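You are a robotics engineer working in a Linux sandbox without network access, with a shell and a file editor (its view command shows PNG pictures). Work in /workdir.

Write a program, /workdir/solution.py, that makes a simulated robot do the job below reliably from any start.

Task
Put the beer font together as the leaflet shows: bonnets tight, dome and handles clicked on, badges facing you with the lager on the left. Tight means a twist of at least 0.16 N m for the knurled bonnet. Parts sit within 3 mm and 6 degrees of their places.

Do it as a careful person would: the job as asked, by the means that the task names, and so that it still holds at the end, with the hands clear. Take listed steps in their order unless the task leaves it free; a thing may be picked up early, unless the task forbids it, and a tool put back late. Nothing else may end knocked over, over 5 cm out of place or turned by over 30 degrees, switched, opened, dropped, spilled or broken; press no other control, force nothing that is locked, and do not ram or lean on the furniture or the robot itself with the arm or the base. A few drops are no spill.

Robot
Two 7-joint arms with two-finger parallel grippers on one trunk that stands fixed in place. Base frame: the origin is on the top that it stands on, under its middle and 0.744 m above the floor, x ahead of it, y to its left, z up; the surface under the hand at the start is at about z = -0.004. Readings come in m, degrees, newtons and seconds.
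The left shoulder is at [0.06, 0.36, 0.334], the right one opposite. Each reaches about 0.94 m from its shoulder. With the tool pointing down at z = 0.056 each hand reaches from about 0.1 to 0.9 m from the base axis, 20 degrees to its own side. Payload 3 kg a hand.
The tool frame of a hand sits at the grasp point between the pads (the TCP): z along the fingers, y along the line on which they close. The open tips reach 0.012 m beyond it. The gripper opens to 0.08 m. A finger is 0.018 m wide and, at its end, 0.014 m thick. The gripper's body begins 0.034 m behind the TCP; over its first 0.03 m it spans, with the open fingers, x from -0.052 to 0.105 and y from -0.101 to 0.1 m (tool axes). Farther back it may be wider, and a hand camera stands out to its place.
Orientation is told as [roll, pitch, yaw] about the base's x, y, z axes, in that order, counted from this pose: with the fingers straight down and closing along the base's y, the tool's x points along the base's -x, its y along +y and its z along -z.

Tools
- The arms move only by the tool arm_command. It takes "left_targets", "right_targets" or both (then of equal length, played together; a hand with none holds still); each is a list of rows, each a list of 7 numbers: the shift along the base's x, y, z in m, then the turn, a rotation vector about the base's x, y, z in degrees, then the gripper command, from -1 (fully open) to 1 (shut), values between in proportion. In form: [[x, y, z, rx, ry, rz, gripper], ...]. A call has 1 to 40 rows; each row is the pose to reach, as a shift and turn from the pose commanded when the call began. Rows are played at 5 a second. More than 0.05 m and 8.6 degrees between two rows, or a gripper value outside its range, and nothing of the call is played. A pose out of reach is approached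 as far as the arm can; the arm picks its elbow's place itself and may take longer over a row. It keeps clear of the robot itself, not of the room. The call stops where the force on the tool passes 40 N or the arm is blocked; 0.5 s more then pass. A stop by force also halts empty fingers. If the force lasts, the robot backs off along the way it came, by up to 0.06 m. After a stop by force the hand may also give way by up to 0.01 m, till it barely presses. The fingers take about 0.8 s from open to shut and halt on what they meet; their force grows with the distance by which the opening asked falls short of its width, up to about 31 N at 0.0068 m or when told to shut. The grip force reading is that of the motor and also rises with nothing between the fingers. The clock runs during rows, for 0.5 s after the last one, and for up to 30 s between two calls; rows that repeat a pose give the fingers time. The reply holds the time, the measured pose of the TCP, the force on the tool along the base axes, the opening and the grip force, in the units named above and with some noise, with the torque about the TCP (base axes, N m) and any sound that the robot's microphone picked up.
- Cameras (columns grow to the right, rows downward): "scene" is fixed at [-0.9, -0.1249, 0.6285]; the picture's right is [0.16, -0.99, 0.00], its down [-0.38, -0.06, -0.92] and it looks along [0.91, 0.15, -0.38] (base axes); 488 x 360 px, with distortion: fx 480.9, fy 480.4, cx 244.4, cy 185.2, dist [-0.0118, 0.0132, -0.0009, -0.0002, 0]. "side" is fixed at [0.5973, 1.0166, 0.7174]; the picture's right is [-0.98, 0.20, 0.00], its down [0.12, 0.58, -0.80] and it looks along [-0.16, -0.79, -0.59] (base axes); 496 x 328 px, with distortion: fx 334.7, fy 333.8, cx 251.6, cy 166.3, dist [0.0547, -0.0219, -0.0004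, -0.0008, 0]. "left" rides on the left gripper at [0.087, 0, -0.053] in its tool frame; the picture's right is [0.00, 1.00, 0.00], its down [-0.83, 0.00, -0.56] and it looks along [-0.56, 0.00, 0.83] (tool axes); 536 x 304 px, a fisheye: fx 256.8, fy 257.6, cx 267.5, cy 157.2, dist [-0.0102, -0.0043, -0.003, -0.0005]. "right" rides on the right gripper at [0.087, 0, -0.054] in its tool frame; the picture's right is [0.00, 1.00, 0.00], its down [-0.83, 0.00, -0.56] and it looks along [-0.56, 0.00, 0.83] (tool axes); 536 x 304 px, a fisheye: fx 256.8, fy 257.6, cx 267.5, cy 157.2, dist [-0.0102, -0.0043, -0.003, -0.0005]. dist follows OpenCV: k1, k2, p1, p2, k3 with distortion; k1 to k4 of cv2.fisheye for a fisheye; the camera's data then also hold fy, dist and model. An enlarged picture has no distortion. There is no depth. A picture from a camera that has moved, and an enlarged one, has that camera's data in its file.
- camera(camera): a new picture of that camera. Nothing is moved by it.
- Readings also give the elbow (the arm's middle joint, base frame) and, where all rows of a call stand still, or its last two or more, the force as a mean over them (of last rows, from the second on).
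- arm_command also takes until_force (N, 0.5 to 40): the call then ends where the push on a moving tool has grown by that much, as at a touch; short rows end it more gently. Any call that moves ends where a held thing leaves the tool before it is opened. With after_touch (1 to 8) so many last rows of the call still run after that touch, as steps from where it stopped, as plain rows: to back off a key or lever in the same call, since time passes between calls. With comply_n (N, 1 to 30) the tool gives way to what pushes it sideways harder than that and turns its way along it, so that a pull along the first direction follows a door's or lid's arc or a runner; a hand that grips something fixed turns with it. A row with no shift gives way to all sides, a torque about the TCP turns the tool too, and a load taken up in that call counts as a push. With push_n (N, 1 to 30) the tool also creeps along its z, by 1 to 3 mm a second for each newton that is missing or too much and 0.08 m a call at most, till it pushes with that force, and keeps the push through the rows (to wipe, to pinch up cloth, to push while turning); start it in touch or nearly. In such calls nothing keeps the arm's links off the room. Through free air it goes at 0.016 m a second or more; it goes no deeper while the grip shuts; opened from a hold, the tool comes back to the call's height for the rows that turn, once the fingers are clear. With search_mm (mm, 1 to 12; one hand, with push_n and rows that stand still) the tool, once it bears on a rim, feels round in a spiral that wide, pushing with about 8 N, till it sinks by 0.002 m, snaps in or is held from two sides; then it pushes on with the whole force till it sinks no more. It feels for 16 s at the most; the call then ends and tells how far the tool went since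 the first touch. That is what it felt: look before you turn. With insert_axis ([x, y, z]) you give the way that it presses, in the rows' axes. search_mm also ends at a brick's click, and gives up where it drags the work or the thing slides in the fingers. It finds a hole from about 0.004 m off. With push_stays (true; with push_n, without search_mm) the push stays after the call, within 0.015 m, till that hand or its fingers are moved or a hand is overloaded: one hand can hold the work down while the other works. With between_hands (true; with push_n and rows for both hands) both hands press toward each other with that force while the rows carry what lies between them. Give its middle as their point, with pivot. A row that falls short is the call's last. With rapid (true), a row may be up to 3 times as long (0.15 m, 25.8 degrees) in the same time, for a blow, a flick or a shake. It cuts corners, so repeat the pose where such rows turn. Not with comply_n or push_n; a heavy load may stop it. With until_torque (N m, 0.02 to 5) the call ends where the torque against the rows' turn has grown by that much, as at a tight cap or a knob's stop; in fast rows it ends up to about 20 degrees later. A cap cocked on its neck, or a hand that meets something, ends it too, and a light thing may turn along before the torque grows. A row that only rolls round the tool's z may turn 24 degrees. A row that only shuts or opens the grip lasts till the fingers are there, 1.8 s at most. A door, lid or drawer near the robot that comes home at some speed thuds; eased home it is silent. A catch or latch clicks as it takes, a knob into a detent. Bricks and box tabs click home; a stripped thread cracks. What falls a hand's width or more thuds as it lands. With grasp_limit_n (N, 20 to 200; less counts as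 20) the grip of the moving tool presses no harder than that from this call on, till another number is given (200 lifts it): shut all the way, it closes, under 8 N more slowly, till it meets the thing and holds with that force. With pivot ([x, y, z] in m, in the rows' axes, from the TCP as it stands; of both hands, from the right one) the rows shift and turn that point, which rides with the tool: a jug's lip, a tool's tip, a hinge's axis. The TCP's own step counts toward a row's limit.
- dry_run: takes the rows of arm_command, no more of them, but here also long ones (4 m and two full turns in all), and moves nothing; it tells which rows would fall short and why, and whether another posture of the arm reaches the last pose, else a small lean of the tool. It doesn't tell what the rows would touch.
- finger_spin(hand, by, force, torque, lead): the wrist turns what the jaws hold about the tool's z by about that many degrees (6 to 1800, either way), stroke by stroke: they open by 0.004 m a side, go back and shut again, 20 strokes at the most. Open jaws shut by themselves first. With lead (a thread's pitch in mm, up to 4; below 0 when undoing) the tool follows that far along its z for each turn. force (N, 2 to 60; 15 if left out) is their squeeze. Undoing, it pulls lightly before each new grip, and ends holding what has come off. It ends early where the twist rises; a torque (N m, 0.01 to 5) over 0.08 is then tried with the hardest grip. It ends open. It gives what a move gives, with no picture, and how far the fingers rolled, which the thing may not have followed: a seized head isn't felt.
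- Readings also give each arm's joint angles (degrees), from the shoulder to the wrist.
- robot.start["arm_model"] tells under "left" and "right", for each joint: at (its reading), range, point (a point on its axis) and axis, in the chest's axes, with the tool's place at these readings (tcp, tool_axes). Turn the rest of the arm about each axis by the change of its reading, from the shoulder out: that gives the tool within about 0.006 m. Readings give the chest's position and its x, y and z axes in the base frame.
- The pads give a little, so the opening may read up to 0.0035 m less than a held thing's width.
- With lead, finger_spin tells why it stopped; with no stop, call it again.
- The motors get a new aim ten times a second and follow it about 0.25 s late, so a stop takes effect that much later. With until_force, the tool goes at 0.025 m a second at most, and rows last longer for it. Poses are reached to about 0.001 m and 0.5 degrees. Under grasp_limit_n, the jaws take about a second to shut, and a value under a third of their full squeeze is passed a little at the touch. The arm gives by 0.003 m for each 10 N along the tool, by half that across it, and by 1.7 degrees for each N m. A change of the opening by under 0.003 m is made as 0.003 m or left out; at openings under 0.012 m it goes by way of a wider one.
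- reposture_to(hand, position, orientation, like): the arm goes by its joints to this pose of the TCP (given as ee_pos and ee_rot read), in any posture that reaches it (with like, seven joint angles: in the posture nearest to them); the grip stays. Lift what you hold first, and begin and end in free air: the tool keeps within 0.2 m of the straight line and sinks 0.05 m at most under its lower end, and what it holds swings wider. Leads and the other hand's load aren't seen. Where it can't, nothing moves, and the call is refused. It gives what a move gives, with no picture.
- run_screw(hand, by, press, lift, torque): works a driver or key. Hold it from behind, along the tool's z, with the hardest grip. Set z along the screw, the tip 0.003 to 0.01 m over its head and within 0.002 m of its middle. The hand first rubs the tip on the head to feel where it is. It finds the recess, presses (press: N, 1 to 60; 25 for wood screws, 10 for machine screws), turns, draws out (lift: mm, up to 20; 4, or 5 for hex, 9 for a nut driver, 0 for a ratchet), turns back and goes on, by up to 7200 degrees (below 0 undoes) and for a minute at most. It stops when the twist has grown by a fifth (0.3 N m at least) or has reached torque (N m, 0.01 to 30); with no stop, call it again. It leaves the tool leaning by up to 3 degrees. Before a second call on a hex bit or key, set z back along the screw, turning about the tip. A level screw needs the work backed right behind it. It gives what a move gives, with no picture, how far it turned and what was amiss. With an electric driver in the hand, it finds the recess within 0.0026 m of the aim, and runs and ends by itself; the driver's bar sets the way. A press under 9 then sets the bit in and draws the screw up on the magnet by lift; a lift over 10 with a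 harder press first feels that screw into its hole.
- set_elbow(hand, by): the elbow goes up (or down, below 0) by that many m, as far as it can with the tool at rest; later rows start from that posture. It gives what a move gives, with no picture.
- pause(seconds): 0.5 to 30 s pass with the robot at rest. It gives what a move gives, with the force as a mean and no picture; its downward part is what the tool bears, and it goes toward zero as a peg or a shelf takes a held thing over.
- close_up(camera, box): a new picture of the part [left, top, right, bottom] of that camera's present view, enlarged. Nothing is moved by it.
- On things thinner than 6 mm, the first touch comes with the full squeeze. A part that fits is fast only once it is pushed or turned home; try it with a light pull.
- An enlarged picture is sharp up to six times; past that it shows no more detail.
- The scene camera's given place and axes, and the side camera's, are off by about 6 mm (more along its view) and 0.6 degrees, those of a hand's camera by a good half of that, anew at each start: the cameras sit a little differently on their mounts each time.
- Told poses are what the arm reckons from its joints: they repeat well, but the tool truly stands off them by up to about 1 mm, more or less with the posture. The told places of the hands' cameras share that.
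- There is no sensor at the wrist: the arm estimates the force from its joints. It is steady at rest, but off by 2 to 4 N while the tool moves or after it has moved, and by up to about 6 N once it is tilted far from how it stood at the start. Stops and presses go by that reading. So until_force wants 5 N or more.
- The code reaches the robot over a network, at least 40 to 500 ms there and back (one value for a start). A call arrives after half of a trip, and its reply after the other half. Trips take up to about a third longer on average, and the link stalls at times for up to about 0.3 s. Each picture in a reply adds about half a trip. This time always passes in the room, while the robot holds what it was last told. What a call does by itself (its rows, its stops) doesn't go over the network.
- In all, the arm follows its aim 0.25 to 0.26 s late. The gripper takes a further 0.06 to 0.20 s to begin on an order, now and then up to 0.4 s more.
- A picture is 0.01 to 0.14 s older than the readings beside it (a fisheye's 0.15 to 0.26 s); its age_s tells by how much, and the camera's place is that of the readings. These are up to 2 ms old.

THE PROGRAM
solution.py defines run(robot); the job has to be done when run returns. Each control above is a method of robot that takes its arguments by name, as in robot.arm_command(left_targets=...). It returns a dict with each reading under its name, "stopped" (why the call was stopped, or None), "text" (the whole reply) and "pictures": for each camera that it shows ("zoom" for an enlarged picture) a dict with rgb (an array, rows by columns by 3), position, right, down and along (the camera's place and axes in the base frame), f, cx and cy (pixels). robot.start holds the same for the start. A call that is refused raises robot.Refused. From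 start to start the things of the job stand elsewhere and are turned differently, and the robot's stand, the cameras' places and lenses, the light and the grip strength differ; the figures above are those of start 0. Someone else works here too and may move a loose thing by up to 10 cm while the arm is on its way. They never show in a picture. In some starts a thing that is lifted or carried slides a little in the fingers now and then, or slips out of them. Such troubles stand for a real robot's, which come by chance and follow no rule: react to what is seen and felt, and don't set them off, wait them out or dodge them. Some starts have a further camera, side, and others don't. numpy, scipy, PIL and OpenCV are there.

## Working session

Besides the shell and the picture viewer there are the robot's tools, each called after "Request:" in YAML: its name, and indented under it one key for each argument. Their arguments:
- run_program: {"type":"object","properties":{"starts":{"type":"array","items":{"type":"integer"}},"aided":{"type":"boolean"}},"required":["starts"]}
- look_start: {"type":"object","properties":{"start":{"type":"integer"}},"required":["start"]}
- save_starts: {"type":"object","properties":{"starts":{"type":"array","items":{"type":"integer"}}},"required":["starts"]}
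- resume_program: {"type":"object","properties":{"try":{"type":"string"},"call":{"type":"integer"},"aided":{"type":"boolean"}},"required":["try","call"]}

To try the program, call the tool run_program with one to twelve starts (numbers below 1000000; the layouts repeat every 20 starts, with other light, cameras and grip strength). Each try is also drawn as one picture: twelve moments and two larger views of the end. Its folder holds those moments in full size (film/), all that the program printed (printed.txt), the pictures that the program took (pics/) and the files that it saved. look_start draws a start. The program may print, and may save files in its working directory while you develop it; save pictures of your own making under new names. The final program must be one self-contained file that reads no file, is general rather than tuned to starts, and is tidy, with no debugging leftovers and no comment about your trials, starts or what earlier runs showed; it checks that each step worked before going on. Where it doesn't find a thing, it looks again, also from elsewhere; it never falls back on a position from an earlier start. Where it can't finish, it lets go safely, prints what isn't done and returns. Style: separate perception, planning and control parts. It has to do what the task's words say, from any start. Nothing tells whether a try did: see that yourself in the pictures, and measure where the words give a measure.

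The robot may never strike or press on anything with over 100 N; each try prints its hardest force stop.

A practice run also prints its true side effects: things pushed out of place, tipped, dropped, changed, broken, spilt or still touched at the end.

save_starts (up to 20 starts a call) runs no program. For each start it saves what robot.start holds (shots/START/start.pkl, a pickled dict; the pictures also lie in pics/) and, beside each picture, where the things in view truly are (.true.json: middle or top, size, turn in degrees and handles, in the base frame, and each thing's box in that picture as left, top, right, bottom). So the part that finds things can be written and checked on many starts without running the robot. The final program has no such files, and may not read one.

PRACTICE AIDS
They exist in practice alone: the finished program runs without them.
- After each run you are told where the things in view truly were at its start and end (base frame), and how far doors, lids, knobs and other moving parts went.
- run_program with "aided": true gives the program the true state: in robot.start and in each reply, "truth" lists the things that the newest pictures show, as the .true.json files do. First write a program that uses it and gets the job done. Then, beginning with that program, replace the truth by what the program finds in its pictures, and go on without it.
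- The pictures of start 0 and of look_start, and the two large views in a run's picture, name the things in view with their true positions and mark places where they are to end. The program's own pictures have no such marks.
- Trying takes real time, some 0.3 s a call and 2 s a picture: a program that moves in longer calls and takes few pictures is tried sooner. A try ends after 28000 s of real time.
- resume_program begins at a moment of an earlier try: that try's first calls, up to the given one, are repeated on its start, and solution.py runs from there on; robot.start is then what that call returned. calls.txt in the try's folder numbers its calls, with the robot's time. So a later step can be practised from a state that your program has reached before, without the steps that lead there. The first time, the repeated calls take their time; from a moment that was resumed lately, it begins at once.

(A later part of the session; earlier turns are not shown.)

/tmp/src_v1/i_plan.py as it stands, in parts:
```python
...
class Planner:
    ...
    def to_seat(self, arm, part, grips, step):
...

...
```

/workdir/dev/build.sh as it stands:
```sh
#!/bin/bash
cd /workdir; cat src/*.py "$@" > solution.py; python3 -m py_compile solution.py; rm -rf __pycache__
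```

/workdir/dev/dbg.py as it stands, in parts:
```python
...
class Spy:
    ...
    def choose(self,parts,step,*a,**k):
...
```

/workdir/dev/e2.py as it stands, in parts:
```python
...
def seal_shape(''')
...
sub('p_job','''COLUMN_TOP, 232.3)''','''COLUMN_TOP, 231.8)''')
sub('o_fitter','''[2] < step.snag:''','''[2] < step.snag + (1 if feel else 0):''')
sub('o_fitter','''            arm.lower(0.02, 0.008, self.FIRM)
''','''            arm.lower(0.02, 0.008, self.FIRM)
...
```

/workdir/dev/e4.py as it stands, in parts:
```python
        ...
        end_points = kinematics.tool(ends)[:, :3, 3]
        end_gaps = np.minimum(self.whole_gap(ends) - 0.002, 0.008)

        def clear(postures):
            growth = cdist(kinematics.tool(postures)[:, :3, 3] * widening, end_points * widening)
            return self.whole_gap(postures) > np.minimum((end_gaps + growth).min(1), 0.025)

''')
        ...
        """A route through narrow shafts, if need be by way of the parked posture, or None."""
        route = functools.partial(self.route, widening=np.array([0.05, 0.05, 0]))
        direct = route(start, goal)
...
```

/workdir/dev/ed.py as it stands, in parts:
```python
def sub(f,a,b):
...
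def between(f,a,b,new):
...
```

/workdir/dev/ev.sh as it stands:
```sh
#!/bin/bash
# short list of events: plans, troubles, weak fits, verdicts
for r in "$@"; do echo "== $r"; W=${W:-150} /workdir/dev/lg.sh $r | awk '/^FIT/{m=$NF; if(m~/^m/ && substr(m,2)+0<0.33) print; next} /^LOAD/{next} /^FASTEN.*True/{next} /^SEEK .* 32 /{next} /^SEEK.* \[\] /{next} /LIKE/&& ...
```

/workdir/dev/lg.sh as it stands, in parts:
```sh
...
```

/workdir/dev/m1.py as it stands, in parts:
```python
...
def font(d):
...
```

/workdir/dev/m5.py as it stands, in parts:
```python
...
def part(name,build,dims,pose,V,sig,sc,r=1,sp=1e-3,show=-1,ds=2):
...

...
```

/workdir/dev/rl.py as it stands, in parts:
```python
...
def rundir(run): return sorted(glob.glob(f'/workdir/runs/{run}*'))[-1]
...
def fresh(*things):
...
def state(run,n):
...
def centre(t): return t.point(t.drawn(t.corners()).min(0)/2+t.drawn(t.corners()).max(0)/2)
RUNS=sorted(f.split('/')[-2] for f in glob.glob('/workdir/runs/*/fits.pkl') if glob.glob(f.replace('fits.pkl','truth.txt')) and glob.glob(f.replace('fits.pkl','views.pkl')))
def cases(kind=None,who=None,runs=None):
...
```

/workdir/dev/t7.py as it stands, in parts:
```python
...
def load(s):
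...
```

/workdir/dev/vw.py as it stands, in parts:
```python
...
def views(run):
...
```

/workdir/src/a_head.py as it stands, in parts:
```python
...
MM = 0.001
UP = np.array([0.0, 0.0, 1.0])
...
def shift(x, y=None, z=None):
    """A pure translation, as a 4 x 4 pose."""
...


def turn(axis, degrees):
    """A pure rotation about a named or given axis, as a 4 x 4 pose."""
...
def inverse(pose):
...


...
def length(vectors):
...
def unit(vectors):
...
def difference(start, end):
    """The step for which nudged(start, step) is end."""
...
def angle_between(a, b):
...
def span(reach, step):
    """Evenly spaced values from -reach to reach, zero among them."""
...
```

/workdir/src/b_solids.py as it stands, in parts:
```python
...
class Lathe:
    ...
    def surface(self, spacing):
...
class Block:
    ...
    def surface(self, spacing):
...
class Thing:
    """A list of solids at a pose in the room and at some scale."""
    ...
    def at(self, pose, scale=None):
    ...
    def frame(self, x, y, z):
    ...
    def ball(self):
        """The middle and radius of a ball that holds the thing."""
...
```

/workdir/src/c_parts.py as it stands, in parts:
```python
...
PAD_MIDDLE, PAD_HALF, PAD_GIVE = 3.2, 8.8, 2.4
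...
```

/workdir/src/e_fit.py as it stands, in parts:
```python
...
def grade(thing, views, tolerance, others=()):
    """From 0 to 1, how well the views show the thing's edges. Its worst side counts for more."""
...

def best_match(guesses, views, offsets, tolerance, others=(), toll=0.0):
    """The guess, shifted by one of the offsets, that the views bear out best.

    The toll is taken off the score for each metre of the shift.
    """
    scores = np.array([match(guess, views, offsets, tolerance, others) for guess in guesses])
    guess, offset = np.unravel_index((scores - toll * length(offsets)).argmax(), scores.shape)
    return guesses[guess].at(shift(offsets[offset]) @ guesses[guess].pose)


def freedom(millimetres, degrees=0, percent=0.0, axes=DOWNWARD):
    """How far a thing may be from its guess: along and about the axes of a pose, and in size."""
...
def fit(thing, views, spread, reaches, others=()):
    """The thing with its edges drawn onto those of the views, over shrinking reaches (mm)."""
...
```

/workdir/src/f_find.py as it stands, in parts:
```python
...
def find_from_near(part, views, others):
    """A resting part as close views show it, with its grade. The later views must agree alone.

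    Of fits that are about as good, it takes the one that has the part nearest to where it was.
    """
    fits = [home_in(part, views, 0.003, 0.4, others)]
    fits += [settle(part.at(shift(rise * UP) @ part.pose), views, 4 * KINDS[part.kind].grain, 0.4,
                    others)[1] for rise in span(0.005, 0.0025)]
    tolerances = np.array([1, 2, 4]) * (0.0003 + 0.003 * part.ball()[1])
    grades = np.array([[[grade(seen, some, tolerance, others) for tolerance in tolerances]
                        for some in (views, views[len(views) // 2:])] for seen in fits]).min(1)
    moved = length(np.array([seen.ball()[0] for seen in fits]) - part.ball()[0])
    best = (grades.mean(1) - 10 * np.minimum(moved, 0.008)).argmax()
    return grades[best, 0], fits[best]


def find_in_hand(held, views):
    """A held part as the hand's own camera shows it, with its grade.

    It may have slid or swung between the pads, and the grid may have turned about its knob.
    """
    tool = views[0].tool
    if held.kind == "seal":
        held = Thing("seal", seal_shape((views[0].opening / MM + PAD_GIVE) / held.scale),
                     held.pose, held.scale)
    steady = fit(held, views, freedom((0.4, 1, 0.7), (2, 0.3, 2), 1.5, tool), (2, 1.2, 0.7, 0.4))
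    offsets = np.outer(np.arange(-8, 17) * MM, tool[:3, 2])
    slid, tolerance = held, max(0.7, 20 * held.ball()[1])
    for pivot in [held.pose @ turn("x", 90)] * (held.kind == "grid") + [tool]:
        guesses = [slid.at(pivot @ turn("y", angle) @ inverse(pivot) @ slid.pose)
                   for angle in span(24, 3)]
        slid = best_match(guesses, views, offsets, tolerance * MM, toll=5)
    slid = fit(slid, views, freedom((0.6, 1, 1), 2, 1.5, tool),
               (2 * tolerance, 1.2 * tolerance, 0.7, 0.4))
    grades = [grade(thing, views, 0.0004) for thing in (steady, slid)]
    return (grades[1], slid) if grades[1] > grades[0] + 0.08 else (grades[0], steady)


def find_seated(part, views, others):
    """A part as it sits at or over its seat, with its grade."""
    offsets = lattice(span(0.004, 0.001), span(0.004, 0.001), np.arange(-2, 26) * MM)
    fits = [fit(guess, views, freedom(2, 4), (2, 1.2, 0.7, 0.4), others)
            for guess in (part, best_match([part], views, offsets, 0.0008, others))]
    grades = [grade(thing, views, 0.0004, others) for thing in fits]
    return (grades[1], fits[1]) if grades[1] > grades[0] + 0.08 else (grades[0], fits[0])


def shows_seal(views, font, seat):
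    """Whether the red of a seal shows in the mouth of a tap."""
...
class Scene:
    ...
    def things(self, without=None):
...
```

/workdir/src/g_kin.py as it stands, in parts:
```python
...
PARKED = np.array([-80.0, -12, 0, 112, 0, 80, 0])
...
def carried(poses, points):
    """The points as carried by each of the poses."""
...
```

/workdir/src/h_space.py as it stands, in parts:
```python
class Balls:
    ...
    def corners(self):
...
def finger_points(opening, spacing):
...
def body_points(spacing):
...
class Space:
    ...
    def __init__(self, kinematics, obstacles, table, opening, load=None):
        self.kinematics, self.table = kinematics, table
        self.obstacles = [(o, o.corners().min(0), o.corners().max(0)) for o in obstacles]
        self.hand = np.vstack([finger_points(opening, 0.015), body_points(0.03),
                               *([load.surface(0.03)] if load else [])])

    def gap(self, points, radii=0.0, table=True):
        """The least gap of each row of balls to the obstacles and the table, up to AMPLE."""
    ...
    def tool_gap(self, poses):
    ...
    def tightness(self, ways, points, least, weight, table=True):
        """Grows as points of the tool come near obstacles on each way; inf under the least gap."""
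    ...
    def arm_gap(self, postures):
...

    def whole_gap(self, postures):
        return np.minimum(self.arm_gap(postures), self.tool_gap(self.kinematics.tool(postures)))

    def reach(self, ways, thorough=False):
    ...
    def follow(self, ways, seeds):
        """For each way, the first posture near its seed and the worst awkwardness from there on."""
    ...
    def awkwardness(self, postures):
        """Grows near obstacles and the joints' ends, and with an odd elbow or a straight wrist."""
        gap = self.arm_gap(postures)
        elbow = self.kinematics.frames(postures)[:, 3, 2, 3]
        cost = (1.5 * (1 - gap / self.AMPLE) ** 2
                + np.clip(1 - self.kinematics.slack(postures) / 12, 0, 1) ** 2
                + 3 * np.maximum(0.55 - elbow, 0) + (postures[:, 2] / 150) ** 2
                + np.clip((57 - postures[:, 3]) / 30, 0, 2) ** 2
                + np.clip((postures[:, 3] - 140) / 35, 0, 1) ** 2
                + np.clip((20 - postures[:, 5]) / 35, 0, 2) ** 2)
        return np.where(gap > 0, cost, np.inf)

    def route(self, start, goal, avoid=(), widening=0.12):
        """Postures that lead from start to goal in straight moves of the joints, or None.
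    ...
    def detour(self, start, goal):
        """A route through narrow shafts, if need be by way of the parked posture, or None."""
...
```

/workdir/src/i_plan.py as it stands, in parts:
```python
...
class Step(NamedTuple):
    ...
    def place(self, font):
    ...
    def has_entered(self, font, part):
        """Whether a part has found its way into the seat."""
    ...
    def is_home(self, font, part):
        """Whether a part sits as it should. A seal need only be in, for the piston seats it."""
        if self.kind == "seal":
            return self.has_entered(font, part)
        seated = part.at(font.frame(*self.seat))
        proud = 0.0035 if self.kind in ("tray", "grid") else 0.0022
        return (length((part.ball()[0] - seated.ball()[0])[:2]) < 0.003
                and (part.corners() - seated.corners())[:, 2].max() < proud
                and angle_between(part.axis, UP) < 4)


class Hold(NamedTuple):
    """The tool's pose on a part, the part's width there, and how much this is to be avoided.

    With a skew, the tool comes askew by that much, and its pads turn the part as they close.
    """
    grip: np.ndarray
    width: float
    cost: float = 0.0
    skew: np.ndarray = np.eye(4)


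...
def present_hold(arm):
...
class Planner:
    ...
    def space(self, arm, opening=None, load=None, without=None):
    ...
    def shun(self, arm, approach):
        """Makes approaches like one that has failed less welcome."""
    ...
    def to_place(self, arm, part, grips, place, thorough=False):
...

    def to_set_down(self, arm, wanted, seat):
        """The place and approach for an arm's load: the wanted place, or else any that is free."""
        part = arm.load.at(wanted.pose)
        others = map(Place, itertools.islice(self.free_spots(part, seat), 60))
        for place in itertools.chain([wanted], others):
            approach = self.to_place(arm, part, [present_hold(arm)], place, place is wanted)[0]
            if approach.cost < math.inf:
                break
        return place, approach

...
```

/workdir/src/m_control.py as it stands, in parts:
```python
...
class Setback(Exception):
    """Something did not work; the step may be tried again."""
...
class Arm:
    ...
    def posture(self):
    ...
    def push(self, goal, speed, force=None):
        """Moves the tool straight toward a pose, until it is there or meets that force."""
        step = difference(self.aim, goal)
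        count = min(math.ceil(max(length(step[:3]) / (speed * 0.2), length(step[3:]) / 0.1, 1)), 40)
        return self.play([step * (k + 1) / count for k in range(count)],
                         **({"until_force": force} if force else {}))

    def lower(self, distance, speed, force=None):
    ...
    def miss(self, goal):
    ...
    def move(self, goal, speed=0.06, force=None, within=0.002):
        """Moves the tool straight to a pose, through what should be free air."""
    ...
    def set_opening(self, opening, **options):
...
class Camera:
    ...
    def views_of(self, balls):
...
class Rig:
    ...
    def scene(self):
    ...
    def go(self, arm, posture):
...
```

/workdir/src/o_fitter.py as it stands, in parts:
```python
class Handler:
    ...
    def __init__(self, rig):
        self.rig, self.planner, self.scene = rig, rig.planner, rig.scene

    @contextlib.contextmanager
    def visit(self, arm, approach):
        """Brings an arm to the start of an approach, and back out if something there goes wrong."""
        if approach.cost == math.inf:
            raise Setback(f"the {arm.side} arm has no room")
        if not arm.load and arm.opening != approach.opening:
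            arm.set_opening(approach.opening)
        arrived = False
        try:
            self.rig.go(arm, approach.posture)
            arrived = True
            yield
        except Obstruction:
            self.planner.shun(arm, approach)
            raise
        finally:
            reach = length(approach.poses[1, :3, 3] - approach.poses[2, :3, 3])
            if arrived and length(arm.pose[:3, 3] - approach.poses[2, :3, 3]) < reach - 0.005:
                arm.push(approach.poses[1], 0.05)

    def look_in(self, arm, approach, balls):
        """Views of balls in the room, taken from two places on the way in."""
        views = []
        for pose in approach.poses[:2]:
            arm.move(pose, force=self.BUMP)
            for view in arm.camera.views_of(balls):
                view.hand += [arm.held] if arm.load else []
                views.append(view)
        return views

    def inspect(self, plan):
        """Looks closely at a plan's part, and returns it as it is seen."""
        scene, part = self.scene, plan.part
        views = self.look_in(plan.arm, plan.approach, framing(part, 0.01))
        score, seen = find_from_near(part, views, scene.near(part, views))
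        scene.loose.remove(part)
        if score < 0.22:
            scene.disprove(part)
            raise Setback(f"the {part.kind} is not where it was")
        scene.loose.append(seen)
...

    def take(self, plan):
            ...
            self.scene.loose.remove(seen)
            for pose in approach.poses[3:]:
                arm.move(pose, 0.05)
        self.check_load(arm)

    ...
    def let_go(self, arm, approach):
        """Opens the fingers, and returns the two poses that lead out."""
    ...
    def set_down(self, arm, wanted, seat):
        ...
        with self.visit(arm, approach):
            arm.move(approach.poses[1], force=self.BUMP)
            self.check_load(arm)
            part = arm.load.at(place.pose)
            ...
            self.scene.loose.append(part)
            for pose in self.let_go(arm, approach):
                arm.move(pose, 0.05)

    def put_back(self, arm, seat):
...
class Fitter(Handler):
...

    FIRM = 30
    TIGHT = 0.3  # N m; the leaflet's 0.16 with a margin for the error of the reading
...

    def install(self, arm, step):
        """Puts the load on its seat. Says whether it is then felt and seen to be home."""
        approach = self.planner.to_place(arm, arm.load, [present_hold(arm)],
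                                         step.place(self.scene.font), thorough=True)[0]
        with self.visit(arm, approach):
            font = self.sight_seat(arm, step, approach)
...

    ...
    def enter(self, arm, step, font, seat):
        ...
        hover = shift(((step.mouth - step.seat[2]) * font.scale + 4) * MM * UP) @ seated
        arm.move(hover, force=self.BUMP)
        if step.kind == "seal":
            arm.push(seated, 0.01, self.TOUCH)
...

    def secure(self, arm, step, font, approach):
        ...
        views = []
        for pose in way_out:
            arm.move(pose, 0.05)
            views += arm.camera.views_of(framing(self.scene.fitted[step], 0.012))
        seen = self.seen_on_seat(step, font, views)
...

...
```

```bash
cd /workdir/dev; cat t27.py; cat ed.py; python - <<'E'
from ed import *
sub('h_space','''        self.hand = np.vstack([finger_points(opening, 0.015), body_points(0.03),
                               *([load.surface(0.03)] if load else [])])
''','''        self.pieces = [np.vstack([finger_points(opening, 0.015), body_points(0.03)]),
                       *([load.surface(0.03)] if load else [])]
        self.hand = np.vstack(self.pieces)
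''')
sub('h_space','''    def whole_gap(self, postures):
        return np.minimum(self.arm_gap(postures), self.tool_gap(self.kinematics.tool(postures)))
''','''    def all_gaps(self, postures):
        """The gaps of the arm, the hand and any load, in a row each."""
        tools = self.kinematics.tool(postures)
        return np.array([self.arm_gap(postures),
                         *(self.gap(carried(tools, piece)) for piece in self.pieces)])
''')
sub('h_space','''        end_gaps = np.minimum(self.whole_gap(ends) - 0.002, 0.008)
''','''        end_gaps = self.all_gaps(ends)[:, None]
        end_gaps = np.minimum(end_gaps - np.clip(np.abs(end_gaps) / 2, 0.0005, 0.002), 0.008)
''')
sub('h_space','''            return self.whole_gap(postures) > np.minimum((end_gaps + growth).min(1), 0.025)
''','''            return (self.all_gaps(postures) > np.minimum((end_gaps + growth).min(2), 0.025)).all(0)
''')
sub('h_space','[0.05, 0.05, 0]','[0.05, 0.05, 0.01]')
between('f_find','def find_in_hand(','def find_seated(','''def find_in_hand(held, views):
    """A held part as the hand's own camera shows it, with its grade.

    It may have slid or swung between the pads, and the grid may have turned about its knob.
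    The farther a fit has it from where it was, the better that fit has to be.
    """
    tool, play = views[0].tool, 20 * held.ball()[1]
    tolerance, down = max(0.7, play), unit(tool[:3, :3] @ (tool[2, :3] * [-1, 0, -1]))
    if held.kind == "seal":
        held = Thing("seal", seal_shape((views[0].opening / MM + PAD_GIVE) / held.scale),
                     held.pose, held.scale)

    def search(thing, way, pivot, degrees):
        guesses = [thing.at(pivot @ turn("y", angle) @ inverse(pivot) @ thing.pose)
                   for angle in span(degrees, 3)]
        return best_match(guesses, views, np.outer(np.arange(-8, 17) * MM, way), tolerance * MM,
                          toll=5)

    slid = [search(held, way, held.pose @ turn("x", 90), 24 * (held.kind == "grid"))
            for way in (down, tool[:3, 2])]
    swung = [search(slid[0], down, tool, degrees) for degrees in (3, 48)]
    spread = freedom((0.6, 1, 1), (play, 1, play), 1.5, tool)
    fits = [fit(guess, views, spread, (2 * tolerance, 1.2 * tolerance, 0.7, 0.4))
            for guess in (held, *slid, *swung)]
    moves = np.array([difference(held.pose, seen.pose) for seen in fits])
    doubts = 1 + 25 * length(moves[:, :3]) + 2.5 * np.abs(moves[:, 3:] @ tool[:3, 1])
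    scores = np.array([grades(seen, views).mean() for seen in fits])
    best = (scores / doubts).argmax()
    return scores[best], fits[best]


''')
sub('f_find','''    tolerances = np.array([1, 2, 4]) * (0.0003 + 0.003 * part.ball()[1])
    grades = np.array([[[grade(seen, some, tolerance, others) for tolerance in tolerances]
                        for some in (views, views[len(views) // 2:])] for seen in fits]).min(1)
    moved = length(np.array([seen.ball()[0] for seen in fits]) - part.ball()[0])
    best = (grades.mean(1) - 10 * np.minimum(moved, 0.008)).argmax()
    return grades[best, 0], fits[best]
''','''    scores = np.array([[grades(seen, some, others) for some in (views, views[len(views) // 2:])]
                       for seen in fits]).min(1)
    moved = length(np.array([seen.ball()[0] for seen in fits]) - part.ball()[0])
    best = (scores.mean(1) - 10 * np.minimum(moved, 0.008)).argmax()
    return scores[best, 0], fits[best]
''')
sub('f_find','''    grades = [grade(thing, views, 0.0004, others) for thing in fits]
    return (grades[1], fits[1]) if grades[1] > grades[0] + 0.08 else (grades[0], fits[0])
''','''    scores = [grade(thing, views, 0.0004, others) for thing in fits]
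    return (scores[1], fits[1]) if scores[1] > scores[0] + 0.08 else (scores[0], fits[0])
''')
sub('e_fit','''def best_match(''','''def grades(thing, views, others=()):
    """The thing's grades in close views, from the finest tolerance to a coarse one."""
    finest = 0.0003 + 0.003 * thing.ball()[1]
    return np.array([grade(thing, views, finest * times, others) for times in (1, 2, 4)])


def best_match(''')
E
cat > t33.py <<'E'
from rl import *
import sys,time
np.set_printoptions(suppress=True,precision=1)
R=[]
for run,k,who,g,th,V,oth,x in cases(None,['check_load'],RUNS[int(sys.argv[1])::2]):
    t=time.time();sc,h=find_in_hand(g,V);t=time.time()-t
    e=(x['centre']-centre(h))*1e3;tl=abs(min(x['tilt'],180-x['tilt'])-min(angle_between(h.axis,UP),angle_between(h.axis,-UP)))
    R.append((g.kind,length(e[:2]),abs(e[2]),tl,sc,t,length((x['centre']-centre(th))[:2])*1e3))
    if length(e)>3 or tl>2.5 or sc<0.3: print(run[:3],run[9:],k,g.kind,e,round(tl),round(sc,2))
for kind in sorted({r[0] for r in R}): print(kind,np.median([r[1:] for r in R if r[0]==kind],0).round(2).tolist())
E
(python t33.py 0 & python t33.py 1; wait)
```

```text
from rl import *
import time
np.set_printoptions(suppress=True,precision=1,linewidth=150)
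run='026_start14';j=state(run,66);S,step=pickle.load(open(rundir(run)+'/scene422.pkl','rb'));fresh(*S.things());P=j.rig.planner;P.scene=S
plan=P.choose([t for t in S.loose if t.kind=='tray'],step);arm=plan.arm;print(arm.side,plan.approach.posture)
arm.load=plan.part.at(inverse(plan.hold.grip));arm.readings[arm.side+'_width']=.0026
ap=P.to_place(arm,arm.load,[present_hold(arm)],step.place(S.font),thorough=True)[0];print(ap.posture,ap.cost,ap.poses[0,:3,3]*1e3)
sp=P.space(arm,load=arm.load);a=np.array([50,52,25,81,-26,53,83.])
print(sp.whole_gap(np.array([a,ap.posture]))*1e3,sp.arm_gap(np.array([a,ap.posture]))*1e3)
t=time.time();print(sp.detour(a,ap.posture),time.time()-t)
def sub(f,a,b):
    f='/workdir/'+(f if '/' in f else f'src/{f}.py');s=open(f).read();assert s.count(a)==1,(f,a[:60],s.count(a));open(f,'w').write(s.replace(a,b))
def between(f,a,b,new):
    "replaces from the start of a up to (not including) b"
    f='/workdir/'+(f if '/' in f else f'src/{f}.py');s=open(f).read();assert s.count(a)==1,(f,a,s.count(a));i=s.index(a);j=s.index(b,i+1) if b else len(s);open(f,'w').write(s[:i]+new+s[j:])
016 9 6 seal [-0.1 -0.  -0. ] 3 0.42
020 12 6 tray [-1.2 -0.3 -2.3] 15 0.14
024 12 2 tray [4.5 2.  1.3] 1 0.34
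024 12 4 tray [-4.6  1.2 -0.7] 1 0.43
024 12 29 seal [0.5 2.6 1.9] 0 0.47
026 13 3 tray [-0.  -2.   3.4] 1 0.49
029 17 20 seal [-1.2 -0.1  0.3] 3 0.39
029 17 23 seal [-0.2 -0.3  0.3] 3 0.4
029 17 24 seal [-0.6  0.2  0.5] 3 0.42
029 17 27 seal [ 0.2 -0.4 -0.6] 3 0.38
029 17 28 seal [-0.3  0.1 -0.1] 3 0.4
029 17 31 seal [-1.6  0.4  0.7] 3 0.41
029 17 32 seal [-1.7  0.6  0.8] 3 0.41
029 17 35 seal [-0.7  0.6  1. ] 3 0.42
029 17 36 seal [-0.9 -0.4  0.9] 3 0.44
029 17 41 seal [-0.6  0.8  1.1] 4 0.44
029 17 46 piston [-0.2  0.5 -1.5] 1 0.25
bonnet [0.88, 0.45, 0.88, 0.42, 0.14, 0.91]
grid [0.64, 0.42, 0.2, 0.46, 0.59, 0.65]
handle [1.26, 0.58, 0.6, 0.69, 0.15, 1.26]
piston [0.64, 1.05, 0.75, 0.37, 0.16, 0.67]
seal [0.85, 0.54, 1.7, 0.42, 0.13, 0.73]
tray [0.84, 0.88, 0.56, 0.43, 0.39, 1.04]
013 9 2 seal [-0.3  0.1  0. ] 3 0.42
013 9 3 seal [-0.8 -0.3  0.3] 3 0.48
017 2 13 seal [  0.3   1.4 -33.6] 2 0.02
017 2 16 seal [ 0.4  0.5 -0.1] 3 0.46
017 2 18 seal [0.  0.5 0.1] 3 0.35
017 2 33 seal [ 1.6  1.  -1.6] 0 0.28
017 2 36 piston [-203.8  -74.8  -84.1] 86 0.03
017 2 41 piston [-2.8  1.  -0.5] 1 0.58
018 12 2 tray [0.2 4.9 5.6] 3 0.39
018 12 3 tray [2.2 1.3 8.3] 0 0.35
018 12 4 tray [ 3.5 -4.9  5. ] 2 0.41
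018 12 14 grid [-0.5 -0.2  1.6] 0 0.28
018 12 15 grid [-0.2  0.2  0.9] 0 0.3
018 12 16 grid [ 3.3  0.9 -5.9] 2 0.24
018 12 17 grid [-3.6 -0.5 -0.2] 44 0.08
018 12 21 grid [-0.2 -0.2  0.4] 1 0.25
023 12 2 tray [3.6 1.1 0.1] 0 0.32
026 14 13 tray [ 0.8 -1.6  2.7] 1 0.45
029 16 12 seal [1.2 0.5 0.6] 3 0.3
029 16 13 seal [1.2 0.4 0.7] 3 0.29
029 16 16 seal [ 1.1  0.9 -0.2] 3 0.35
029 16 18 seal [0.1 0.2 0.6] 3 0.4
029 18 6 tray [-0.3  7.2 -7.8] 4 0.23
029 18 7 tray [ 2.6  5.8 -6.7] 17 0.25
029 18 8 tray [ 3.1  5.9 -9.1] 17 0.2
029 18 20 grid [-1.2  0.5 -2.7] 0 0.35
029 18 25 seal [ 1.  -1.1 -0.3] 3 0.41
bonnet [0.74, 0.55, 0.69, 0.49, 0.13, 0.74]
cider badge [0.9, 0.73, 0.42, 0.56, 0.12, 0.79]
dome [0.8, 0.55, 0.4, 0.44, 0.19, 0.78]
grid [0.73, 0.67, 0.24, 0.38, 0.3, 0.84]
handle [0.77, 0.73, 0.26, 0.56, 0.15, 0.78]
lager badge [0.67, 0.55, 0.68, 0.61, 0.12, 0.66]
piston [0.99, 1.5, 0.64, 0.44, 0.16, 1.07]
seal [0.91, 0.36, 1.2, 0.41, 0.13, 1.16]
tray [1.35, 0.98, 0.63, 0.44, 0.4, 1.46]
```

```bash
cd /workdir/dev; python - <<'E'
from ed import *
sub('f_find','(play, 1, play)','(play, min(2 * play, 1.5), play)')
E
cat > t27.py <<'E'
from rl import *
import time
np.set_printoptions(suppress=True,precision=1,linewidth=150)
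run='029_start17';j=state(run,66);S,step=pickle.load(open(rundir(run)+'/scene66.pkl','rb'));fresh(*S.things());P=j.rig.planner;P.scene=S
plan=P.choose([t for t in S.loose if t.kind=='tray'],step);arm=plan.arm;print(arm.side,plan.approach.posture)
arm.load=plan.part.at(inverse(plan.hold.grip));arm.readings[arm.side+'_width']=.0026;S.loose.remove(plan.part)
ap=P.to_place(arm,arm.load,[present_hold(arm)],step.place(S.font),thorough=True)[0];print(ap.posture,ap.cost,ap.poses[0,:3,3]*1e3)
sp=P.space(arm,load=arm.load);a=np.array([73,27,2,121,-2,31,-48.])
print(sp.all_gaps(np.array([a,ap.posture]))*1e3,S.font.origin)
t=time.time();print(sp.route(a,ap.posture),time.time()-t)
t=time.time();print(sp.detour(a,ap.posture),time.time()-t)
t=time.time();print(sp.route(a,PARKED),sp.route(PARKED,ap.posture),time.time()-t)
E
python t27.py
```

```text
right [ 75.7  24.7  -0.3 122.2  -1.2  32.5 -48.5]
[155.1  33.3 -73.5 166.5  85.4  31.9  86.4] 3.118872971262502 [ 214.3 -124.    55.7]
[[31.3 40. ]
 [40.  27.9]
 [21.  26. ]] [ 0.4 -0.1 -0. ]
None 4.016762971878052
None 8.625565767288208
[array([ 34.4,   4.3,   2. ,  97.9,  -0.8,  77. , -36.7]), array([-41.7,  -3.3,   0.5, 106.7,  -0.5,  76.4, -12.1]), array([-80., -12.,   0., 112.,   0.,  80.,   0.])] None 3.74725341796875
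```

```bash
cd /workdir/dev; python - <<'E'
from ed import *
sub('h_space','''                + np.clip((57 - postures[:, 3]) / 30, 0, 2) ** 2
''','''                + np.clip((postures[:, 0] - 110) / 35, 0, 2) ** 2
                + np.clip((57 - postures[:, 3]) / 30, 0, 2) ** 2
''')
between('o_fitter','''        self.rig, self.planner, self.scene = rig''','''    def inspect(''','''        self.rig, self.planner, self.scene = rig, rig.planner, rig.scene
        self.haven = None

    @contextlib.contextmanager
    def visit(self, arm, approach):
        """Brings an arm to the start of an approach, and back out if something there goes wrong."""
        if approach.cost == math.inf:
            raise Setback(f"the {arm.side} arm has no room")
        if not arm.load and arm.opening != approach.opening:
            arm.set_opening(approach.opening)
        self.haven = None
        try:
            self.rig.go(arm, approach.posture)
            yield
        except Setback as setback:
            if isinstance(setback, Obstruction):
                self.planner.shun(arm, approach)
            if self.haven is not None and arm.miss(self.haven) > 0.003:
                arm.push(self.haven, 0.05)
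            raise

    def advance(self, arm, pose, force=None):
        """Moves to a pose in free air, which becomes the one to fall back on."""
        arm.move(pose, 0.05, force)
        self.haven = pose

    def look_in(self, arm, approach, balls):
        """Views of balls in the room, taken from two places on the way in."""
        views = []
        for pose in approach.poses[:2]:
            self.advance(arm, pose, self.BUMP)
            for view in arm.camera.views_of(balls):
                view.hand += [arm.held] if arm.load else []
                views.append(view)
        return views

''')
sub('o_fitter','''            for pose in approach.poses[3:]:
                arm.move(pose, 0.05)
''','''            self.haven = approach.poses[3]
            for pose in approach.poses[3:]:
                self.advance(arm, pose)
''')
sub('o_fitter','''            arm.move(approach.poses[1], force=self.BUMP)
''','''            self.advance(arm, approach.poses[1], self.BUMP)
''')
sub('o_fitter','''            for pose in self.let_go(arm, approach):
                arm.move(pose, 0.05)
''','''            for pose in self.let_go(arm, approach):
                self.advance(arm, pose)
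''')
sub('o_fitter','''        for pose in way_out:
            arm.move(pose, 0.05)
''','''        for pose in way_out:
            self.advance(arm, pose)
''')
sub('o_fitter','''        approach = self.planner.to_place(arm, arm.load, [present_hold(arm)],
                                         step.place(self.scene.font), thorough=True)[0]
''','''        approach = self.planner.to_seat(arm, step)
''')
sub('o_fitter','''        arm.move(hover, force=self.BUMP)
''','''        if not self.planner.allows(arm, [hover, shift(0.002 * UP) @ seated]):
            raise Setback(f"the {step.kind} has shifted too far in the fingers")
        arm.move(hover, force=self.BUMP)
''')
sub('i_plan','''    def to_set_down(''','''    def to_seat(self, arm, step):
        """The approach for an arm's load to its seat; if there is no room, to just above that."""
        place = step.place(self.scene.font)
        for rise in (0, 0.002, 0.005):
            approach = self.to_place(arm, arm.load, [present_hold(arm)],
                                     place._replace(pose=shift(rise * UP) @ place.pose), True)[0]
            if approach.cost < math.inf:
                break
        return approach

    def allows(self, arm, poses):
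        """Whether an arm, as it stands, can go through these poses with its hand's body clear."""
        space, way = self.space(arm), np.array([poses])
        return (space.tightness(way, body_points(0.014), 0.001, 0)
                + space.follow(way, arm.posture[None])[1])[0] < math.inf

    def to_set_down(''')
E
cd ..; dev/ev.sh 029_start18 | tail -n +70; W=200 dev/lg.sh 029_start18 305 322;  W=200 dev/lg.sh 029_start16 | grep -n -i -B3 -A8 "MEND piston" | cut -c1-170
```

```text
CHOOSE @674 left handle (right,tilt,90,2.15,0.11,0.038) 10s
ENTER left handle True [0.16 -0.03 -0.44] T[0.6 -0.2 -0.1]
SEEN left handle (True,[-0.28,0.69,0.26],T[1.5 -0.4 -0.8])
CHOOSE @710 right handle (right,tilt,90,2.15,0.28,0.038) 15s
#724 r 4x[1.3,-1.4,40.0] [533.5,-188.0,83.2] F [0.7,0.7,-1.5] w 0.0 22.0  STOP row 4 (right hand): the held thing left the tool; the commanded pose is
SETBACK stopped in row 4 (right hand): the held thing left the tool; the commanded pose is now the measured one
SETBACK the handle has slipped out of the fingers
SEEK handle 8 [(0.62,[586.0,-213.0,4.0],0.04)] 2s
CHOOSE @738 right handle (right,tilt,90,2.15,0.08,0.038) 2s
ENTER right handle True [0.33 0.56 0.89] T[0.9 0. -0.]
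SEEN right handle (True,[-0.46,0.85,-0.01],T[0.8 -0.3 -0.1])
#305 repos l [407.3,-167.8,254.8] F [-0.3,-0.2,-2.1] w 10.7 28.3 [68,19,-14,105,9,57,60]  
#306 repos l [341.3,45.4,325.3] F [1.4,0.0,-1.2] w 10.7 27.6 [48,-21,0,142,0,59,-10]  
#309 l 4x[-0.0,-0.2,-39.6] uf=12 [341.5,45.1,285.9] F [0.9,-0.2,-0.2] w 10.7 28.4  
FIT29 font_near font [0.73 0.4 0.02] [0.03 -0.01 0.02] s1.000 g0.37>0.50 
FIT30 check_load piston [0.12 0.42 -0.2] [0.24 -0.06 -0.01] s1.009 g0.29>0.49 m0.49
LOAD T[-1. 0.2 -0.9] tilt 0/0
#313 l 3x[-0.4,0.4,-26.0] uf=12 [340.6,45.5,260.0] F [1.9,-0.7,-1.3] w 10.7 27.3  
#314 l 17x[0.0,0.0,-39.7] uf=30 [342.1,43.3,228.1] F [-0.5,-0.4,18.3] w 11.1 27.7  
ENTER left piston True [1.72 -2.95 -3.92] T[-1.9 1.1 2.1] tilt 4/1
#315 l 3x[0.0,0.0,8.1] [341.2,44.8,227.6] F [3.5,-3.0,-2.7] w 11.1 28.6  
#316 l 13x[0.0,0.0,-20.0] uf=30 [342.3,43.7,225.8] F [0.6,0.8,2.7] w 11.5 27.6  STOP row 10 (left hand): the force on the tool passed its limit at 40 N (the readings are from after the stop); the comm
FASTEN left piston True
#317 l 3x[0.0,0.0,0.0] [342.3,43.6,224.8] F [0.4,1.3,-1.2] w 26.6 0.0  
#318 l 4x[-0.0,-0.1,34.0] [341.8,43.9,258.8] F [1.6,-0.8,-0.3] w 26.6 0.0  
#321 l 4x[0.0,0.0,40.0] [341.5,44.2,298.8] F [0.3,0.7,-1.2] w 26.6 0.0  
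FIT31 seen_on_seat piston [-0.49 0.09 0.14] [-0.34 0.47 0.01] s1.000 g0.64>0.61 m0.61
SEEN left piston (True,([0.35,-0.13,-0.14]),'T[-0.8 -1.1 -1.6] tilt 1/1')
STEP @323 left bonnet
CHOOSE @323 left bonnet ('left','tilt',0,0.0,0.42,0.048) 2s
107-FASTEN right piston True
108-FIT41 seen_on_seat piston [0.04 0.57 0.72] [0.78 4.56 -0.07] s1.000 g0.29>0.69 m0.69
109-SEEN right piston (False,([0.26,2.04,-0.7]),'T[0.7 -2.2 0.5] tilt 2/5')
110:MEND piston left 0.0 0.17254906908599893
111-FIT42 font_near font [0.35 -0.58 -0.06] [-0.03 0. -0.] s1.000 g0.47>0.58 
112-FIT43 seen_on_seat piston [-0.25 -0.29 1.16] [-1.64 3.87 0.] s1.000 g0.14>0.57 m0.57
113-SEEN right piston (False,([-1.02,1.06,-1.17]),'T[1.8 -1. 0.4] tilt 2/4')
114-#371 l 13x[0.0,0.0,-20.0] uf=30 [345.5,34.0,221.6] F [4.6,1.8,-1.3] w 10.9 23.0  STOP row 12 (left hand): the force on the tool passed its limit at 42 N (the readings
115-FASTEN right piston True
116-FIT44 seen_on_seat piston [-1.17 -0.62 0.31] [-1.02 2.05 -0.01] s1.000 g0.11>0.58 m0.58
117-SEEN right piston (True,([0.2 ,-0.37,-0.32]),'T[1.2 -0.2 -0.5] tilt 3/2')
118-CHOOSE @378 right bonnet ('left','tilt',0,0.0,0.18,0.046) 1s
```

```bash
cd /workdir; grep -h -E "until_force=30" runs/02[5-9]*/log.txt | sed -E 's/t[0-9]+\/[0-9]+ arm_c//; s/M \[.*R \[[^]]*\]//; s/until_force/uf/; s/\(the readings.*one//; s/the force on the tool//' | cut -c1-190 | head -50
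```

```text
  #30  l 18x[0.0, 0.0, -41.9] uf=30 [295.0, -61.4, 252.0] F [0.4, 1.8, 21.5] w 12.0 30.7     
  #32  l 13x[0.0, 0.0, -20.0] uf=30 [295.1, -61.6, 249.7] F [3.0, -2.4, 3.2] w 12.5 30.8    STOP row 12 (left uf) 
  #111  r 13x[0.0, 0.0, -20.0] uf=30 [379.4, 5.7, 263.7] F [2.1, 0.4, -2.2] w 54.9 30.4    STOP row 11 (right uf) EXTRA {'heard': 'snap'}
  #214  r 13x[0.0, 0.0, -20.0] uf=30 [296.1, 78.0, 273.0] F [0.5, -7.1, 22.0] w 23.5 31.1     EXTRA {'heard': 'snap'}
  #256  l 13x[0.0, 0.0, -20.0] uf=30 [296.3, -58.1, 272.1] F [-5.0, 10.3, 28.0] w 24.2 31.3     EXTRA {'heard': 'snap'}
  #432  r 17x[0.0, 0.0, -38.5] uf=30 [338.1, 35.6, 231.9] F [-1.4, 1.4, 1.0] w 10.1 38.5    STOP row 14 (right uf) 
  #434  r 10x[0.0, 0.0, -21.8] uf=30 [336.3, 34.1, 217.3] F [-2.2, -2.4, 21.4] w 10.1 38.8     
  #436  r 13x[0.0, 0.0, -20.0] uf=30 [336.5, 34.4, 216.3] F [1.4, 1.5, 0.6] w 10.8 38.9    STOP row 11 (right uf) 
  #241  r 17x[0.0, 0.0, -38.5] uf=30 [356.3, 152.0, 222.5] F [0.6, 1.7, 16.5] w 10.4 23.2     
  #243  r 13x[0.0, 0.0, -20.0] uf=30 [356.0, 152.3, 221.5] F [4.8, 3.4, 1.0] w 11.2 22.9    STOP row 9 (right uf) 
  #350  l 17x[0.0, 0.0, -38.5] uf=30 [346.4, 34.5, 221.8] F [-2.9, 0.7, 18.5] w 10.6 23.1     
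  #352  l 13x[0.0, 0.0, -20.0] uf=30 [346.1, 34.4, 221.4] F [1.1, -0.1, 4.6] w 10.8 22.8    STOP row 9 (left uf) 
  #371  l 13x[0.0, 0.0, -20.0] uf=30 [345.5, 34.0, 221.6] F [4.6, 1.8, -1.3] w 10.9 23.0    STOP row 12 (left hand):  passed its limit at 42 N  
  #448  l 13x[0.0, 0.0, -20.0] uf=30 [423.5, 87.0, 225.1] F [-2.3, 6.0, 24.7] w 48.1 23.5     EXTRA {'heard': 'snap'}
  #547  r 13x[0.0, 0.0, -20.0] uf=30 [349.2, 151.2, 250.2] F [-1.1, 1.7, -0.4] w 21.4 23.1    STOP row 13 (right uf) EXTRA {'heard': 'snap'}
  #581  r 13x[0.0, 0.0, -20.0] uf=30 [340.7, 36.5, 243.2] F [-1.4, 0.8, 22.8] w 20.8 23.0     EXTRA {'heard': 'snap'}
  #400  r 18x[0.0, 0.0, -41.9] uf=30 [299.8, -47.5, 262.5] F [0.5, 1.1, 0.4] w 11.9 24.2    STOP row 18 (right uf) 
  #402  r 13x[0.0, 0.0, -20.0] uf=30 [299.6, -48.1, 255.8] F [1.1, 0.0, 4.4] w 12.2 24.4    STOP row 13 (right uf) 
  #314  l 17x[0.0, 0.0, -39.7] uf=30 [342.1, 43.3, 228.1] F [-0.5, -0.4, 18.3] w 11.1 27.7     
  #316  l 13x[0.0, 0.0, -20.0] uf=30 [342.3, 43.7, 225.8] F [0.6, 0.8, 2.7] w 11.5 27.6    STOP row 10 (left hand):  passed its limit at 40 N  
  #418  l 17x[0.0, 0.0, -39.7] uf=30 [327.8, -83.8, 237.7] F [2.6, -1.1, 1.5] w 10.7 27.8    STOP row 17 (left hand):  passed its limit at 40 N  
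  #420  l 13x[0.0, 0.0, -20.0] uf=30 [320.5, -87.5, 228.1] F [2.2, -0.7, -0.4] w 11.1 27.7    STOP row 13 (left uf) 
  #516  l 17x[0.0, 0.0, -39.7] uf=30 [332.5, -79.6, 219.6] F [-1.9, 1.6, 25.6] w 10.7 28.0     
  #518  l 13x[0.0, 0.0, -20.0] uf=30 [333.2, -79.6, 213.5] F [1.4, 1.2, 4.6] w 10.4 28.2    STOP row 13 (left uf) 
  #601  r 13x[0.0, 0.0, -20.0] uf=30 [419.3, -11.5, 234.3] F [0.0, 2.0, -1.5] w 50.7 28.1    STOP row 13 (right uf) EXTRA {'heard': 'snap'}
  #703  r 13x[0.0, 0.0, -20.0] uf=30 [337.8, 47.7, 248.0] F [-2.5, -3.3, 25.3] w 21.5 28.0     EXTRA {'heard': 'snap'}
  #764  r 13x[0.0, 0.0, -20.0] uf=30 [339.5, -75.9, 249.9] F [-0.9, 0.4, 22.8] w 21.8 28.4     EXTRA {'heard': 'snap'}
```

```bash
cd /workdir/dev; python - <<'E'
from ed import *
sub('o_fitter','arm.lower(0.02, 0.008, self.FIRM)','arm.lower(0.028, 0.008, self.FIRM)')
sub('o_fitter','FIRM = 30','FIRM = 29')
between('i_plan','''        """Whether a part sits as it should.''','''class Hold(''','''        """Whether a part sits as it should.

        A seal need only be in, for the piston seats it. A piston may lean until its bonnet is on.
        """
        if self.kind == "seal":
            return self.has_entered(font, part)
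        seated = part.at(font.frame(*self.seat))
        proud = 0.0035 if self.kind in ("tray", "grid") else 0.0022
        aside, lean = (0.0045, 9) if self.kind == "piston" else (0.003, 4)
        return (length((part.ball()[0] - seated.ball()[0])[:2]) < aside
                and (part.corners() - seated.corners())[:, 2].max() < proud
                and angle_between(part.axis, UP) < lean)


''')
E
cd ..; dev/ev.sh 029_start17 | grep -v "^ENTER\|^SEEN.*True" | sed -n 1,60p | cut -c1-130;  dev/build.sh dev/dbg.py
```

```text
== 029_start17
CHOOSE @66 drip tray (right,tilt,0,-0.0,0.07,0.017) 6s
SETBACK the right arm finds no way
CHOOSE @98 drip tray (right,tilt,0,-0.0,0.27,0.017) 7s
FIT6 check_load tray [-0.08 -0.89 -0.54] [-0.32 0.1 0.01] s1.001 g0.07>0.31 m0.31
REFUSED reposture_to right [33. 34. 54. 144. 114. -30. -173.] [0.15 -0.04 0.05] it found no way there; nothing moved
#133 r 3x[0.0,0.0,0.0] push_n=10 search_mm=4 insert_axis=[0,0,-1] [221.2,-123.2,22.3] F [1.6,-1.4,-0.1] w 3.1 23.4  STOP row 3 (ri
SHIFT grid 8.920049723886505 (right,(-0.0),[0.16,0.15,-0.])
CHOOSE @144 drip grid (right,tilt,0,-0.0,5.14,0.031) 11s
REFUSED reposture_to right [-5. -14. 11. 162. 45. -6. 75.] [0.52 -0.4 0.26] it found no way there; nothing moved
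CHOOSE @179 drip grid (left,tilt,40,1.6,0.48,0.031) 6s
#216 l 3x[0.0,0.0,0.0] push_n=10 search_mm=4 insert_axis=[0,0,-1] [266.1,-123.9,41.1] F [-2.3,-3.1,0.9] w 16.7 24.3  STOP row 3 (l
CHOOSE @227 left seal (left,tilt,0,0.0,0.24,0.031) 1s
SETBACK the left arm has no room
CHOOSE @252 left seal (left,tilt,0,0.0,0.25,0.031) 2s
SETBACK the left arm has no room
CHOOSE @275 left seal (left,tilt,0,0.0,0.33,0.031) 2s
SETBACK the left arm has no room
CHOOSE @298 left seal (left,tilt,0,0.0,0.32,0.031) 1s
SETBACK the left arm has no room
CHOOSE @321 left seal (left,tilt,0,0.0,0.34,0.031) 1s
SETBACK the left arm has no room
CHOOSE @344 left seal (left,tilt,0,0.0,0.31,0.031) 2s
CHOOSE @375 left piston (right,tilt,15,0.6,0.26,0.027) 4s
CHOOSE @409 left bonnet (right,tilt,0,0.0,0.12,0.051) 3s
#435 finge r by=1800 force=15 torque=0.3 lead=1.5 [297.1,-50.9,233.7] F [0.1,-0.1,4.4] w 54.4 0.1  EXTRA {fingers rolled: 940.0,st
CHOOSE @448 right seal (left,tilt,0,0.0,0.45,0.031) 2s
SETBACK the left arm has no room
CHOOSE @475 right seal (left,tilt,0,0.0,0.34,0.031) 1s
#487 l 5x[2.1,0.5,39.9] [116.0,-85.8,87.1] F [1.3,0.0,-1.5] w 0.0 7.1  STOP row 5 (left hand): the held thing left the tool; the c
SETBACK stopped in row 5 (left hand): the held thing left the tool; the commanded pose is now the measured one
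SETBACK the seal has slipped out of the fingers
SEEK seal 8 [(0.85,[137.0,-92.0,3.0],1.0)] 2s
CHOOSE @501 right seal (left,tilt,0,0.0,0.25,0.031) 1s
SETBACK the left arm has no room
```

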